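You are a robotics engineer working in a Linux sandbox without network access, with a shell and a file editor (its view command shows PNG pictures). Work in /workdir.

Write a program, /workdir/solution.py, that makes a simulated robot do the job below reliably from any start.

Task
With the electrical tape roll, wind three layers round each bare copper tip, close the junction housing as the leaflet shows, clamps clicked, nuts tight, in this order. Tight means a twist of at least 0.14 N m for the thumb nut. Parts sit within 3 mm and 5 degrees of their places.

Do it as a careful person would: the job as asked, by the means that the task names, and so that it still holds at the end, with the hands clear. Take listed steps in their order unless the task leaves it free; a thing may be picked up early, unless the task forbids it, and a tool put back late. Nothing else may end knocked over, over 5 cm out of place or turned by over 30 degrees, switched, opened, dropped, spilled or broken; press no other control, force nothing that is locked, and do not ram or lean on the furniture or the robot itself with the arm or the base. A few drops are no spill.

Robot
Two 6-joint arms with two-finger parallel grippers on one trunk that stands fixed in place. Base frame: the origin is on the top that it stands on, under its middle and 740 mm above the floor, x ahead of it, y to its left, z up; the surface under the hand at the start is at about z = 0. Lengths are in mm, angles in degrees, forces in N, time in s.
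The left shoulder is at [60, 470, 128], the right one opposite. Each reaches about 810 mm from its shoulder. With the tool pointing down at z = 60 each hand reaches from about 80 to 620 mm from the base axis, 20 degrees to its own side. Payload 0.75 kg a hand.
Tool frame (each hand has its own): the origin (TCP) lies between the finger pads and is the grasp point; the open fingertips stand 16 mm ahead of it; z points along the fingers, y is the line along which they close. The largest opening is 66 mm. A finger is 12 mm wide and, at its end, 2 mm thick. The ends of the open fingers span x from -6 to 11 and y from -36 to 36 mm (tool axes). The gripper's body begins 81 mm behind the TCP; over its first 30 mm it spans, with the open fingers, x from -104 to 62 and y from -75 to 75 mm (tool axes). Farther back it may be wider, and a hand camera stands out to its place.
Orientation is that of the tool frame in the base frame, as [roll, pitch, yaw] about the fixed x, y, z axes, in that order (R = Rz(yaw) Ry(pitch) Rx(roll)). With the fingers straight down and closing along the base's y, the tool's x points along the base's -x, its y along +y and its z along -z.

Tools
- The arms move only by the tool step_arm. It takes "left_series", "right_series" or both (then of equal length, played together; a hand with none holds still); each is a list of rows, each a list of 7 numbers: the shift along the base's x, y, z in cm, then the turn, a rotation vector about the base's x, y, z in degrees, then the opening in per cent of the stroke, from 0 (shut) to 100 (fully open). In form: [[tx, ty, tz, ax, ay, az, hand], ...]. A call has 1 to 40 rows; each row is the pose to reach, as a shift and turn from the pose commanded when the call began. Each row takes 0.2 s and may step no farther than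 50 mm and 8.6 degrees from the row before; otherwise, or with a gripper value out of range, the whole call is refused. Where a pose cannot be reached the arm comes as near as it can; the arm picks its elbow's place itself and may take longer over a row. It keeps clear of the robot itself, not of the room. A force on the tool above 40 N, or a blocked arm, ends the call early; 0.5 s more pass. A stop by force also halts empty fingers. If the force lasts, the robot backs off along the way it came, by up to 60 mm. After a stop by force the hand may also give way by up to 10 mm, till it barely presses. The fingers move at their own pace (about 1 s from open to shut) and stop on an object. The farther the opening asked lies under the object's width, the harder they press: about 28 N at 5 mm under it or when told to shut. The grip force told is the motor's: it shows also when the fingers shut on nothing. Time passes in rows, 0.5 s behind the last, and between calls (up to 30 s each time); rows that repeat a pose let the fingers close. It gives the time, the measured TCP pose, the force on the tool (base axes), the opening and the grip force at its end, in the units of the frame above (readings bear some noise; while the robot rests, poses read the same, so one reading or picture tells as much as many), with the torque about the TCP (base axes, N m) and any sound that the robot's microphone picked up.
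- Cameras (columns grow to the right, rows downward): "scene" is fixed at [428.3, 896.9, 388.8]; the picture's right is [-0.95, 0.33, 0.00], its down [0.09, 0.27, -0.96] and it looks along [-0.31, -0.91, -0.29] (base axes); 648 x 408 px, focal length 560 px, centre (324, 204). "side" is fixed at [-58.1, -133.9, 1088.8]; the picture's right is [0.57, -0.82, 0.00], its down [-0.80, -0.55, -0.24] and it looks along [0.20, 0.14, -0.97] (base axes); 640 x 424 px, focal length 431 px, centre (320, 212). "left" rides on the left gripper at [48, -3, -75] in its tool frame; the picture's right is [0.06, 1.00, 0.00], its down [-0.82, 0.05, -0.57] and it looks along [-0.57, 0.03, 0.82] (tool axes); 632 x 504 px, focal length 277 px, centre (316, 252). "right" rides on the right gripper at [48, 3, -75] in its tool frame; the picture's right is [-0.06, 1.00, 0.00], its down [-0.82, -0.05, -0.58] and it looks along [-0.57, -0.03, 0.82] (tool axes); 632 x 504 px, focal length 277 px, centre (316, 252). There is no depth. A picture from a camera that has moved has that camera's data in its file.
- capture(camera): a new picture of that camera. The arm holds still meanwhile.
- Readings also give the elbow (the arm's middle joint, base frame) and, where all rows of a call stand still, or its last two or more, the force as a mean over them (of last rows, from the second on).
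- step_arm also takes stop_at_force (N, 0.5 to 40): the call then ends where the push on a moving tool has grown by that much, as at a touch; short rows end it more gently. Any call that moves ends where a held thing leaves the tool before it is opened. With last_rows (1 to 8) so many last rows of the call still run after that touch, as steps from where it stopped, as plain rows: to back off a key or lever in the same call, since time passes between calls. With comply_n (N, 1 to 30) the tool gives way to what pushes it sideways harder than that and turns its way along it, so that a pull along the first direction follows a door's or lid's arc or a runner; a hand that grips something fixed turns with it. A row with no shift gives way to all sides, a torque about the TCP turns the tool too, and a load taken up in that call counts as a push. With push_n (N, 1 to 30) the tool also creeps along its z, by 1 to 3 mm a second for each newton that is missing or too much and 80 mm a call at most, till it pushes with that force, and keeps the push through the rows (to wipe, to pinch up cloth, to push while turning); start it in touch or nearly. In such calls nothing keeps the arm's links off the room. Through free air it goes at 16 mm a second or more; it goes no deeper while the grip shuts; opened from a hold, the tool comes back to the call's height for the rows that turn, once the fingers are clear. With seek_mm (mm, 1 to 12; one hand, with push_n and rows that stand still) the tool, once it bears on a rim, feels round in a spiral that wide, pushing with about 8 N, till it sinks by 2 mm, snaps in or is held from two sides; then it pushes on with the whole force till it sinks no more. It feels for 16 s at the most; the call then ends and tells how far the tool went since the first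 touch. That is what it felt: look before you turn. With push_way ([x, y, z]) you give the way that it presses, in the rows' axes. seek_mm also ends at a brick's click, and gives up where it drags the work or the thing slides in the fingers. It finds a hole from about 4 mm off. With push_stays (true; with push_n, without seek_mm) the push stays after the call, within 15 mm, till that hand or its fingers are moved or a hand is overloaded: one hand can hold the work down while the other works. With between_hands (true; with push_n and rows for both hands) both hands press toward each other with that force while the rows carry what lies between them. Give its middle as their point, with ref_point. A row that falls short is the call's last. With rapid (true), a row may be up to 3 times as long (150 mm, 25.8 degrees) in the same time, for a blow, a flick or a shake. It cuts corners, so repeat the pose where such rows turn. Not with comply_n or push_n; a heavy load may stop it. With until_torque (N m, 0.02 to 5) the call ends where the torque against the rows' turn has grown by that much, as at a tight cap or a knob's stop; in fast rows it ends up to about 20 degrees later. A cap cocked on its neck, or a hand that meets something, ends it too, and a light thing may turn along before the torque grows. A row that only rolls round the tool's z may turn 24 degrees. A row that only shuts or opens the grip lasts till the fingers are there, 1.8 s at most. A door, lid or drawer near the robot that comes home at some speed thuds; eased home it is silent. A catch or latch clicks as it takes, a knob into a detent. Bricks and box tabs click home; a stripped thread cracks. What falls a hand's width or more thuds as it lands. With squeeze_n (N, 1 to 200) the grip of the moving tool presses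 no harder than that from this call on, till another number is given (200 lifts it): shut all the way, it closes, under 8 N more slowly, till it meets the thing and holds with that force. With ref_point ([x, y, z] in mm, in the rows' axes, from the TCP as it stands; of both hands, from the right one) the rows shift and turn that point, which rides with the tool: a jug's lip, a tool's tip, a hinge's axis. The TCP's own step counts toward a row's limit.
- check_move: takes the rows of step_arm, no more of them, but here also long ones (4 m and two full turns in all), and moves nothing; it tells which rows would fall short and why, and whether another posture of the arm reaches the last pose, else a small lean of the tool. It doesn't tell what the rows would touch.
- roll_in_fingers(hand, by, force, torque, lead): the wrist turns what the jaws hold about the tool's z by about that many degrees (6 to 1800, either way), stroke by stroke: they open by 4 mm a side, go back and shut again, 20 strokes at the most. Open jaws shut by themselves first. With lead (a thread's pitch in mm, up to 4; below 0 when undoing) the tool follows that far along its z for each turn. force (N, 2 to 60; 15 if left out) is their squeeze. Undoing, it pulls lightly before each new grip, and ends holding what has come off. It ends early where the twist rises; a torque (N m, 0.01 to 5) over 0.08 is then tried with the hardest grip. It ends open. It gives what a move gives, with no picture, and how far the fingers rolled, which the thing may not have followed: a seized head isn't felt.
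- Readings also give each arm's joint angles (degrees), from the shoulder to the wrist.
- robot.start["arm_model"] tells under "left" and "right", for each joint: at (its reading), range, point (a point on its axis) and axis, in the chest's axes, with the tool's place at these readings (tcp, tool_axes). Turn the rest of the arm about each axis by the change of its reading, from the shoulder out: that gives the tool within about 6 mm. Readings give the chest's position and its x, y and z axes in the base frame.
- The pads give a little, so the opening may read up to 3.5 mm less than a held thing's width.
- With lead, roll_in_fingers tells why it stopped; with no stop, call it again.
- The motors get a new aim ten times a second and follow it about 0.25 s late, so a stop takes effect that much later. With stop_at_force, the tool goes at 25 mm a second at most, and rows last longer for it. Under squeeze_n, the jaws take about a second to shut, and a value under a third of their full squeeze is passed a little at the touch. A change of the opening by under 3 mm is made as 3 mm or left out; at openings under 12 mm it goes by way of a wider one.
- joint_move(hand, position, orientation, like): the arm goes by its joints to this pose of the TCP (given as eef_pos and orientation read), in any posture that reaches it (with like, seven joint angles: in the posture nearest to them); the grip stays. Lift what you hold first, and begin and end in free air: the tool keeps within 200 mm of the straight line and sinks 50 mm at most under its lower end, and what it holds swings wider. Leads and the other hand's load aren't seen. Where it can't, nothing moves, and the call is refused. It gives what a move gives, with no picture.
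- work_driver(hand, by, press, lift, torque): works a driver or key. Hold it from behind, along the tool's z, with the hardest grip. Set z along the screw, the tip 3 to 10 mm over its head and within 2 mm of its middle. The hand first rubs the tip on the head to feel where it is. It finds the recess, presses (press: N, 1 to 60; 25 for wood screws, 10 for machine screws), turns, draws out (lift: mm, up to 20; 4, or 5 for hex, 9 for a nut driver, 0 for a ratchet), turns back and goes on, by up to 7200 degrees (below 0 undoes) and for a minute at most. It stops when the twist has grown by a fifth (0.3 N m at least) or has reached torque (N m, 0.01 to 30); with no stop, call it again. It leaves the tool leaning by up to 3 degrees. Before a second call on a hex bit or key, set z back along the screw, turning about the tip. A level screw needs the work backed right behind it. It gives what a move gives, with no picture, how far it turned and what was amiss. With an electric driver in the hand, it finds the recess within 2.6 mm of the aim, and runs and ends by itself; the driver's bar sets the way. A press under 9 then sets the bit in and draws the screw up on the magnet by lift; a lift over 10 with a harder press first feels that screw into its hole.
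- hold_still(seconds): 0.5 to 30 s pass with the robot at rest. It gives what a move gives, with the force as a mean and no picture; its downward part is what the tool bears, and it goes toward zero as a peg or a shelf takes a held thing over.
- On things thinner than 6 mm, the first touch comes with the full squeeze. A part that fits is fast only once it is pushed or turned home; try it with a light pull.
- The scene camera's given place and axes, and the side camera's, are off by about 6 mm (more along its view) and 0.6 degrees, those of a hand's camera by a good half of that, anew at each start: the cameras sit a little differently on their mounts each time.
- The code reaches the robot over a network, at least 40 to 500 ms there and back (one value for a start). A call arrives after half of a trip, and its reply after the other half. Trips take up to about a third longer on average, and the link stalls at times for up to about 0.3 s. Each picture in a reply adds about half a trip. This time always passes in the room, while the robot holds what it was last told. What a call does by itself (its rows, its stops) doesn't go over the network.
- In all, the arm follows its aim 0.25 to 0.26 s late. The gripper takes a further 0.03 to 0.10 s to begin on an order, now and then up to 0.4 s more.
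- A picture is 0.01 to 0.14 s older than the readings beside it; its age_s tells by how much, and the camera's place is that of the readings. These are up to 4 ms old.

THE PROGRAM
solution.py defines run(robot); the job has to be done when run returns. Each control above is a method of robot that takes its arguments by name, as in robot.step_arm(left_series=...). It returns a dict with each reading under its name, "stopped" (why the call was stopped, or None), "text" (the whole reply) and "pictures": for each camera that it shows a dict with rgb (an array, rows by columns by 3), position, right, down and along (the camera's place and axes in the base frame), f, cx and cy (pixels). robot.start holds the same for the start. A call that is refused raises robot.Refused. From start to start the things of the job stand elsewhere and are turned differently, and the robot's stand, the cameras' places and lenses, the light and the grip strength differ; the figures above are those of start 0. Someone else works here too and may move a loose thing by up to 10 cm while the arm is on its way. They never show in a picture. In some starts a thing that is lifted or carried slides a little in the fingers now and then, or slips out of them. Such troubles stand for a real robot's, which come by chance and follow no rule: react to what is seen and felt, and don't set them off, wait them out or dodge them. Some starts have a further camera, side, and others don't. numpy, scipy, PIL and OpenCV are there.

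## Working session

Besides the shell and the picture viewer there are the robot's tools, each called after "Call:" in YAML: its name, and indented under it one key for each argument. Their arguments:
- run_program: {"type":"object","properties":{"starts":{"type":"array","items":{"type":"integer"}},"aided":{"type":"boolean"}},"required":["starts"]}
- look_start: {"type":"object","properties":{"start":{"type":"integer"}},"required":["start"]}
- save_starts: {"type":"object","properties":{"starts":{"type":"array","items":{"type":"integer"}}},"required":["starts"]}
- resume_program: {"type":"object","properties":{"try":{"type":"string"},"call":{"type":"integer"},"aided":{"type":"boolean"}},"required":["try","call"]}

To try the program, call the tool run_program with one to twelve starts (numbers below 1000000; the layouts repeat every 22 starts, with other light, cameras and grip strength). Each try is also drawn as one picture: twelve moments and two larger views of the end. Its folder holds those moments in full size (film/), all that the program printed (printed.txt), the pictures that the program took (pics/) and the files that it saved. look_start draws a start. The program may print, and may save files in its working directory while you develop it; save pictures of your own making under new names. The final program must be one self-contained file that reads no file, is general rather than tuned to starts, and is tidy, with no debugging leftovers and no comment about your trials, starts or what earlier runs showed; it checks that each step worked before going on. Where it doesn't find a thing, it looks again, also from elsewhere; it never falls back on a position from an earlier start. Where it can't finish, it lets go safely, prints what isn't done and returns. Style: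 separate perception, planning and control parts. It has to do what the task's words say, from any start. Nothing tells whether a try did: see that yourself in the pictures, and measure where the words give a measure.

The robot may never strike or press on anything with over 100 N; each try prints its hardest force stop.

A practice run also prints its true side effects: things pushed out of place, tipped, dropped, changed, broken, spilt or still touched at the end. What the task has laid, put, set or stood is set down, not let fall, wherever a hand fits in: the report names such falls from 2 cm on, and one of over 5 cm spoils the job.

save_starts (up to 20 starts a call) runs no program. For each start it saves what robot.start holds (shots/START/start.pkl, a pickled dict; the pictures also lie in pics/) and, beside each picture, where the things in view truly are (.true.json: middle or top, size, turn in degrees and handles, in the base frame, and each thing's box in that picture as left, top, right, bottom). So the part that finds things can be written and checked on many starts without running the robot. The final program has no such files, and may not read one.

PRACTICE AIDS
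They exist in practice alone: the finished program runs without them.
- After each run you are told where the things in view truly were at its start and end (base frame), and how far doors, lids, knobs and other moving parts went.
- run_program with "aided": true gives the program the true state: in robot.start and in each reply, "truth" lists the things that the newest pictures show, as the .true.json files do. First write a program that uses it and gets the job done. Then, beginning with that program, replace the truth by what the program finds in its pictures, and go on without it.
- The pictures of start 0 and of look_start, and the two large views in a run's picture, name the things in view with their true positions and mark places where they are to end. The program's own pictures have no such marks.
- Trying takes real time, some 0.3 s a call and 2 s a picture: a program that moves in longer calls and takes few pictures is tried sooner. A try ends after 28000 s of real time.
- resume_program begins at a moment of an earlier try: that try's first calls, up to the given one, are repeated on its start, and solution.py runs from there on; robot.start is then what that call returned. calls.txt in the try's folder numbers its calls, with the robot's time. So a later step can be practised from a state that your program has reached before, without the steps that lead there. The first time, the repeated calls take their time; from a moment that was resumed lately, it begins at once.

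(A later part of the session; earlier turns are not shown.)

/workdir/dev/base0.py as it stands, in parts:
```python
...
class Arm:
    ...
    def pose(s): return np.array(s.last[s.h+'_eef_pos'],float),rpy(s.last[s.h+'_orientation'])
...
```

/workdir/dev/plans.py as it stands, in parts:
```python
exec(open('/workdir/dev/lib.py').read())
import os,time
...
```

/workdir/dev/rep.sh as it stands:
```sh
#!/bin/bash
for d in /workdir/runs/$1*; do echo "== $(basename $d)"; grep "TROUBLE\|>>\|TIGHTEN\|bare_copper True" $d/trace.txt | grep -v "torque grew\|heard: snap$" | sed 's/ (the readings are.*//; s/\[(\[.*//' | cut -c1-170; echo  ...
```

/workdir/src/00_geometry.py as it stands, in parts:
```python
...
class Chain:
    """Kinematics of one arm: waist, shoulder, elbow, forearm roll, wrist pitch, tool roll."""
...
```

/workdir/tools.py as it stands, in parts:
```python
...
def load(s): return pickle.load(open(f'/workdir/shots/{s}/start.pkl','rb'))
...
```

Call:
run_program:
  starts: [51,58,46,47,50,52]
  aided: true

```text
start 51: the program ran to its end; ended at 2328 s after 1536 calls; force stops 0; side effects: none; picture: runs/019_start51/film.png
truly, at the start (base frame, mm): electrical tape roll middle [137.0, -240.0, 9.0], turned 55.0 degrees; junction housing middle [180.0, 0.0, 29.0], turned -90.0 degrees; junction cover middle [183.0, 324.0, 10.0], turned -98.0 degrees; lead clamp middle [75.0, 324.0, 8.0], turned 42.0 degrees; thumb nut middle [295.0, -305.0, 8.0], turned 114.0 degrees; lead clamp middle [72.0, 197.0, 8.0], turned 54.0 degrees; thumb nut middle [15.0, -106.0, 8.0], turned 16.0 degrees; leaflet middle [488.0, 167.0, 133.0], turned -90.0 degrees; blue twisted joint middle [194.0, -45.0, 62.0], turned to 0.0 degrees (shut 0.0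, open 90.0); jointed plug lead middle [311.0, 281.0, 5.0]; taping card middle [506.0, -197.0, 133.0], turned -94.0 degrees; red twisted joint middle [166.0, 45.0, 62.0], turned to 0.0 degrees (shut 0.0, open 90.0); dead lead plug middle [361.0, 490.0, 8.0], turned -175.0 degrees
truly, at the end (base frame, mm): electrical tape roll middle [140.0, -239.0, 9.0], turned 56.0 degrees; junction housing middle [180.0, 0.0, 29.0], turned -90.0 degrees; junction cover middle [179.0, -1.0, 58.0], turned -90.0 degrees; lead clamp middle [180.0, -112.0, 22.0], turned 90.0 degrees; thumb nut middle [285.0, -291.0, 10.0], turned 20.0 degrees; lead clamp middle [180.0, 112.0, 22.0], turned 90.0 degrees; thumb nut middle [15.0, -106.0, 8.0], turned 16.0 degrees; jointed plug lead middle [311.0, 281.0, 5.0]; dead lead plug middle [361.0, 490.0, 8.0], turned -175.0 degrees; taping card middle [506.0, -197.0, 133.0], turned -94.0 degrees; leaflet middle [488.0, 167.0, 133.0], turned -90.0 degrees
truly, parts that move: blue twisted joint turns from 0 (shut) to 90 (open) degrees: 0 at the start, 0 to 90 on the way, 90 at the end; red twisted joint turns from 0 (shut) to 90 (open) degrees: 0 at the start, 0 to 90 on the way, 90 at the end
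Trouble with the left nut: the thumb nut has left the fingers
Trouble with the left nut: could not get hold of the thumb nut
Trouble with the left nut: could not get hold of the thumb nut
Trouble with the left nut: could not get hold of the thumb nut
Not done: the left nut, the right nut

start 58: the program ran to its end; ended at 1098 s after 621 calls; force stops 0; side effects: tj nut1 is still touched; picture: runs/019_start58/film.png
truly, at the start (base frame, mm): electrical tape roll middle [49.0, -289.0, 9.0], turned -30.0 degrees; junction housing middle [180.0, 0.0, 29.0], turned -90.0 degrees; junction cover middle [56.0, 210.0, 10.0], turned -173.0 degrees; lead clamp middle [278.0, -56.0, 8.0], turned -16.0 degrees; thumb nut middle [198.0, -353.0, 8.0], turned -50.0 degrees; lead clamp middle [47.0, 328.0, 8.0], turned 35.0 degrees; thumb nut middle [273.0, -298.0, 8.0], turned -119.0 degrees; dead lead plug middle [361.0, 490.0, 8.0], turned -175.0 degrees; jointed plug lead middle [310.0, 281.0, 5.0]; taping card middle [503.0, -280.0, 133.0], turned -104.0 degrees; leaflet middle [492.0, 147.0, 133.0], turned -89.0 degrees; blue twisted joint middle [194.0, -45.0, 62.0], turned to 0.0 degrees (shut 0.0, open 90.0)
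truly, at the end (base frame, mm): electrical tape roll middle [52.0, -292.0, 9.0], turned -26.0 degrees; junction housing middle [180.0, 0.0, 29.0], turned -90.0 degrees; junction cover middle [180.0, -1.0, 58.0], turned -90.0 degrees; lead clamp middle [180.0, 112.0, 22.0], turned 90.0 degrees; thumb nut middle [198.0, -353.0, 8.0], turned -50.0 degrees; lead clamp middle [180.0, -112.0, 22.0], turned 90.0 degrees; thumb nut middle [188.0, 65.0, 74.0], turned 127.0 degrees; red twisted joint middle [166.0, 7.0, 24.0], turned to 90.0 degrees (shut 0.0, open 90.0); blue twisted joint middle [194.0, -7.0, 24.0], turned to 90.0 degrees (shut 0.0, open 90.0); jointed plug lead middle [310.0, 281.0, 5.0]; dead lead plug middle [361.0, 490.0, 8.0], turned -175.0 degrees; leaflet middle [492.0, 147.0, 133.0], turned -89.0 degrees
truly, parts that move: blue twisted joint turns from 0 (shut) to 90 (open) degrees: 0 at the start, 0 to 90 on the way, 90 at the end; red twisted joint turns from 0 (shut) to 90 (open) degrees: 0 at the start, 0 to 90 on the way, 90 at the end
Trouble with finding the housing and the parts: the left camera does not show its fingers
Trouble with the left nut: the right arm does not reach [190.  66.  94.]
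Trouble with the left nut: the right arm does not reach [190.  66. 123.]
Trouble with the left nut: the right arm does not reach [190.  66. 123.]
Trouble with the left nut: the right arm does not reach [190.  66. 123.]
Not done: the left nut, the right nut
Trouble with drawing the hands back: the right arm does not reach [190.  66. 123.]
Trouble with drawing the hands back: the right arm does not reach [190.  66. 123.]
Trouble with drawing the hands back: the right arm does not reach [190.  66. 123.]
Trouble with drawing the hands back: the right arm does not reach [190.  66. 123.]

start 46: the program ran to its end; ended at 1099 s after 680 calls; force stops 1, the hardest at 48 N; side effects: none; picture: runs/019_start46/film.png
truly, at the start (base frame, mm): electrical tape roll middle [296.0, -309.0, 9.0], turned 47.0 degrees; junction housing middle [180.0, -100.0, 29.0], turned -90.0 degrees; junction cover middle [209.0, 224.0, 10.0], turned -76.0 degrees; lead clamp middle [24.0, 184.0, 8.0], turned 144.0 degrees; thumb nut middle [147.0, -317.0, 8.0], turned -156.0 degrees; lead clamp middle [92.0, 273.0, 8.0], turned 11.0 degrees; thumb nut middle [51.0, -204.0, 8.0], turned 160.0 degrees; red twisted joint middle [166.0, -55.0, 62.0], turned to 0.0 degrees (shut 0.0, open 90.0); taping card middle [517.0, -335.0, 133.0], turned -96.0 degrees; blue twisted joint middle [194.0, -145.0, 62.0], turned to 0.0 degrees (shut 0.0, open 90.0); jointed plug lead middle [310.0, 181.0, 5.0]; leaflet middle [532.0, 22.0, 133.0], turned -90.0 degrees; dead lead plug middle [361.0, 390.0, 8.0], turned -175.0 degrees
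truly, at the end (base frame, mm): electrical tape roll middle [295.0, -308.0, 9.0], turned 48.0 degrees; junction housing middle [180.0, -100.0, 29.0], turned -90.0 degrees; junction cover middle [180.0, -100.0, 58.0], turned -90.0 degrees; lead clamp middle [180.0, 12.0, 22.0], turned -90.0 degrees; thumb nut middle [180.0, -164.0, 60.0], turned 45.0 degrees; lead clamp middle [180.0, -212.0, 22.0], turned -90.0 degrees; thumb nut middle [180.0, -36.0, 60.0], turned -90.0 degrees; dead lead plug middle [361.0, 390.0, 8.0], turned -175.0 degrees; jointed plug lead middle [310.0, 181.0, 5.0]; taping card middle [517.0, -335.0, 133.0], turned -96.0 degrees
truly, parts that move: red twisted joint turns from 0 (shut) to 90 (open) degrees: 0 at the start, 0 to 90 on the way, 90 at the end; blue twisted joint turns from 0 (shut) to 90 (open) degrees: 0 at the start, 0 to 90 on the way, 90 at the end
All steps are done.

start 47: the program ran to its end; ended at 1433 s after 725 calls; force stops 1, the hardest at 47 N; side effects: none; picture: runs/019_start47/film.png
truly, at the start (base frame, mm): electrical tape roll middle [224.0, -450.0, 9.0], turned 155.0 degrees; junction housing middle [180.0, -100.0, 29.0], turned -90.0 degrees; junction cover middle [164.0, 210.0, 10.0], turned -105.0 degrees; lead clamp middle [64.0, -67.0, 8.0], turned -116.0 degrees; thumb nut middle [21.0, -324.0, 8.0], turned 26.0 degrees; lead clamp middle [6.0, 224.0, 8.0], turned -138.0 degrees; thumb nut middle [106.0, -262.0, 8.0], turned -177.0 degrees; dead lead plug middle [361.0, 390.0, 8.0], turned -175.0 degrees; taping card middle [508.0, -373.0, 133.0], turned -92.0 degrees; blue twisted joint middle [194.0, -145.0, 62.0], turned to 0.0 degrees (shut 0.0, open 90.0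); jointed plug lead middle [311.0, 181.0, 5.0]; red twisted joint middle [166.0, -55.0, 62.0], turned to 0.0 degrees (shut 0.0, open 90.0); leaflet middle [481.0, 80.0, 133.0], turned -90.0 degrees
truly, at the end (base frame, mm): electrical tape roll middle [225.0, -448.0, 9.0], turned 156.0 degrees; junction housing middle [180.0, -100.0, 29.0], turned -90.0 degrees; junction cover middle [179.0, -101.0, 58.0], turned -90.0 degrees; lead clamp middle [180.0, -212.0, 22.0], turned -90.0 degrees; thumb nut middle [180.0, -164.0, 60.0], turned -180.0 degrees; lead clamp middle [180.0, 12.0, 22.0], turned 90.0 degrees; thumb nut middle [180.0, -36.0, 60.0], turned 12.0 degrees; dead lead plug middle [361.0, 390.0, 8.0], turned -175.0 degrees; taping card middle [508.0, -373.0, 133.0], turned -92.0 degrees; jointed plug lead middle [311.0, 181.0, 5.0]; blue twisted joint middle [194.0, -107.0, 24.0], turned to 90.0 degrees (shut 0.0, open 90.0); red twisted joint middle [166.0, -93.0, 24.0], turned to 90.0 degrees (shut 0.0, open 90.0)
truly, parts that move: blue twisted joint turns from 0 (shut) to 90 (open) degrees: 0 at the start, 0 to 90 on the way, 90 at the end; red twisted joint turns from 0 (shut) to 90 (open) degrees: 0 at the start, 0 to 90 on the way, 90 at the end
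All steps are done.

start 50: the program ran to its end; ended at 1687 s after 926 calls; force stops 1, the hardest at 48 N; side effects: none; picture: runs/019_start50/film.png
truly, at the start (base frame, mm): electrical tape roll middle [6.0, -131.0, 9.0], turned -14.0 degrees; junction housing middle [180.0, -100.0, 29.0], turned -90.0 degrees; junction cover middle [187.0, 232.0, 10.0], turned -101.0 degrees; lead clamp middle [55.0, 135.0, 8.0], turned -19.0 degrees; thumb nut middle [236.0, -375.0, 8.0], turned -4.0 degrees; lead clamp middle [11.0, 197.0, 8.0], turned -61.0 degrees; thumb nut middle [357.0, -173.0, 8.0], turned -77.0 degrees; leaflet middle [500.0, 112.0, 133.0], turned -91.0 degrees; taping card middle [505.0, -293.0, 133.0], turned -89.0 degrees; jointed plug lead middle [311.0, 181.0, 5.0]; blue twisted joint middle [194.0, -145.0, 62.0], turned to 0.0 degrees (shut 0.0, open 90.0); red twisted joint middle [166.0, -55.0, 62.0], turned to 0.0 degrees (shut 0.0, open 90.0); dead lead plug middle [361.0, 390.0, 8.0], turned -175.0 degrees
truly, at the end (base frame, mm): electrical tape roll middle [9.0, -133.0, 9.0], turned -9.0 degrees; junction housing middle [180.0, -100.0, 29.0], turned -90.0 degrees; junction cover middle [181.0, -101.0, 58.0], turned -90.0 degrees; lead clamp middle [180.0, 12.0, 22.0], turned -90.0 degrees; thumb nut middle [180.0, -36.0, 60.0], turned -134.0 degrees; lead clamp middle [180.0, -212.0, 22.0], turned -90.0 degrees; thumb nut middle [180.0, -164.0, 60.0], turned 0.0 degrees; dead lead plug middle [361.0, 390.0, 8.0], turned -175.0 degrees; jointed plug lead middle [311.0, 181.0, 5.0]; taping card middle [505.0, -293.0, 133.0], turned -89.0 degrees; blue twisted joint middle [194.0, -107.0, 24.0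], turned to 90.0 degrees (shut 0.0, open 90.0); red twisted joint middle [166.0, -93.0, 24.0], turned to 90.0 degrees (shut 0.0, open 90.0); leaflet middle [500.0, 112.0, 133.0], turned -91.0 degrees
truly, parts that move: blue twisted joint turns from 0 (shut) to 90 (open) degrees: 0 at the start, 0 to 90 on the way, 90 at the end; red twisted joint turns from 0 (shut) to 90 (open) degrees: 0 at the start, 0 to 90 on the way, 90 at the end
Trouble with the right nut: the nut does not take the thread
All steps are done.

start 52: the program ran to its end; ended at 1205 s after 754 calls; force stops 1, the hardest at 47 N; side effects: none; picture: runs/019_start52/film.png
truly, at the start (base frame, mm): electrical tape roll middle [17.0, -235.0, 9.0], turned 29.0 degrees; junction housing middle [180.0, -100.0, 29.0], turned -90.0 degrees; junction cover middle [218.0, 195.0, 10.0], turned -110.0 degrees; lead clamp middle [26.0, 121.0, 8.0], turned -90.0 degrees; thumb nut middle [19.0, -161.0, 8.0], turned 149.0 degrees; lead clamp middle [78.0, 223.0, 8.0], turned -132.0 degrees; thumb nut middle [234.0, -395.0, 8.0], turned -42.0 degrees; dead lead plug middle [361.0, 390.0, 8.0], turned -175.0 degrees; taping card middle [538.0, -334.0, 133.0], turned -90.0 degrees; blue twisted joint middle [194.0, -145.0, 62.0], turned to 0.0 degrees (shut 0.0, open 90.0); jointed plug lead middle [311.0, 181.0, 5.0]; red twisted joint middle [166.0, -55.0, 62.0], turned to 0.0 degrees (shut 0.0, open 90.0); leaflet middle [520.0, 84.0, 133.0], turned -89.0 degrees
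truly, at the end (base frame, mm): electrical tape roll middle [19.0, -236.0, 9.0], turned 28.0 degrees; junction housing middle [180.0, -100.0, 29.0], turned -90.0 degrees; junction cover middle [180.0, -100.0, 58.0], turned -90.0 degrees; lead clamp middle [180.0, -212.0, 22.0], turned -90.0 degrees; thumb nut middle [180.0, -36.0, 60.0], turned -77.0 degrees; lead clamp middle [180.0, 12.0, 22.0], turned 90.0 degrees; thumb nut middle [180.0, -164.0, 60.0], turned 133.0 degrees; dead lead plug middle [361.0, 390.0, 8.0], turned -175.0 degrees; jointed plug lead middle [311.0, 181.0, 5.0]; blue twisted joint middle [194.0, -107.0, 24.0], turned to 90.0 degrees (shut 0.0, open 90.0); taping card middle [538.0, -334.0, 133.0], turned -90.0 degrees; red twisted joint middle [166.0, -93.0, 24.0], turned to 90.0 degrees (shut 0.0, open 90.0)
truly, parts that move: blue twisted joint turns from 0 (shut) to 90 (open) degrees: 0 at the start, 0 to 90 on the way, 90 at the end; red twisted joint turns from 0 (shut) to 90 (open) degrees: 0 at the start, 0 to 90 on the way, 90 at the end
All steps are done.
```

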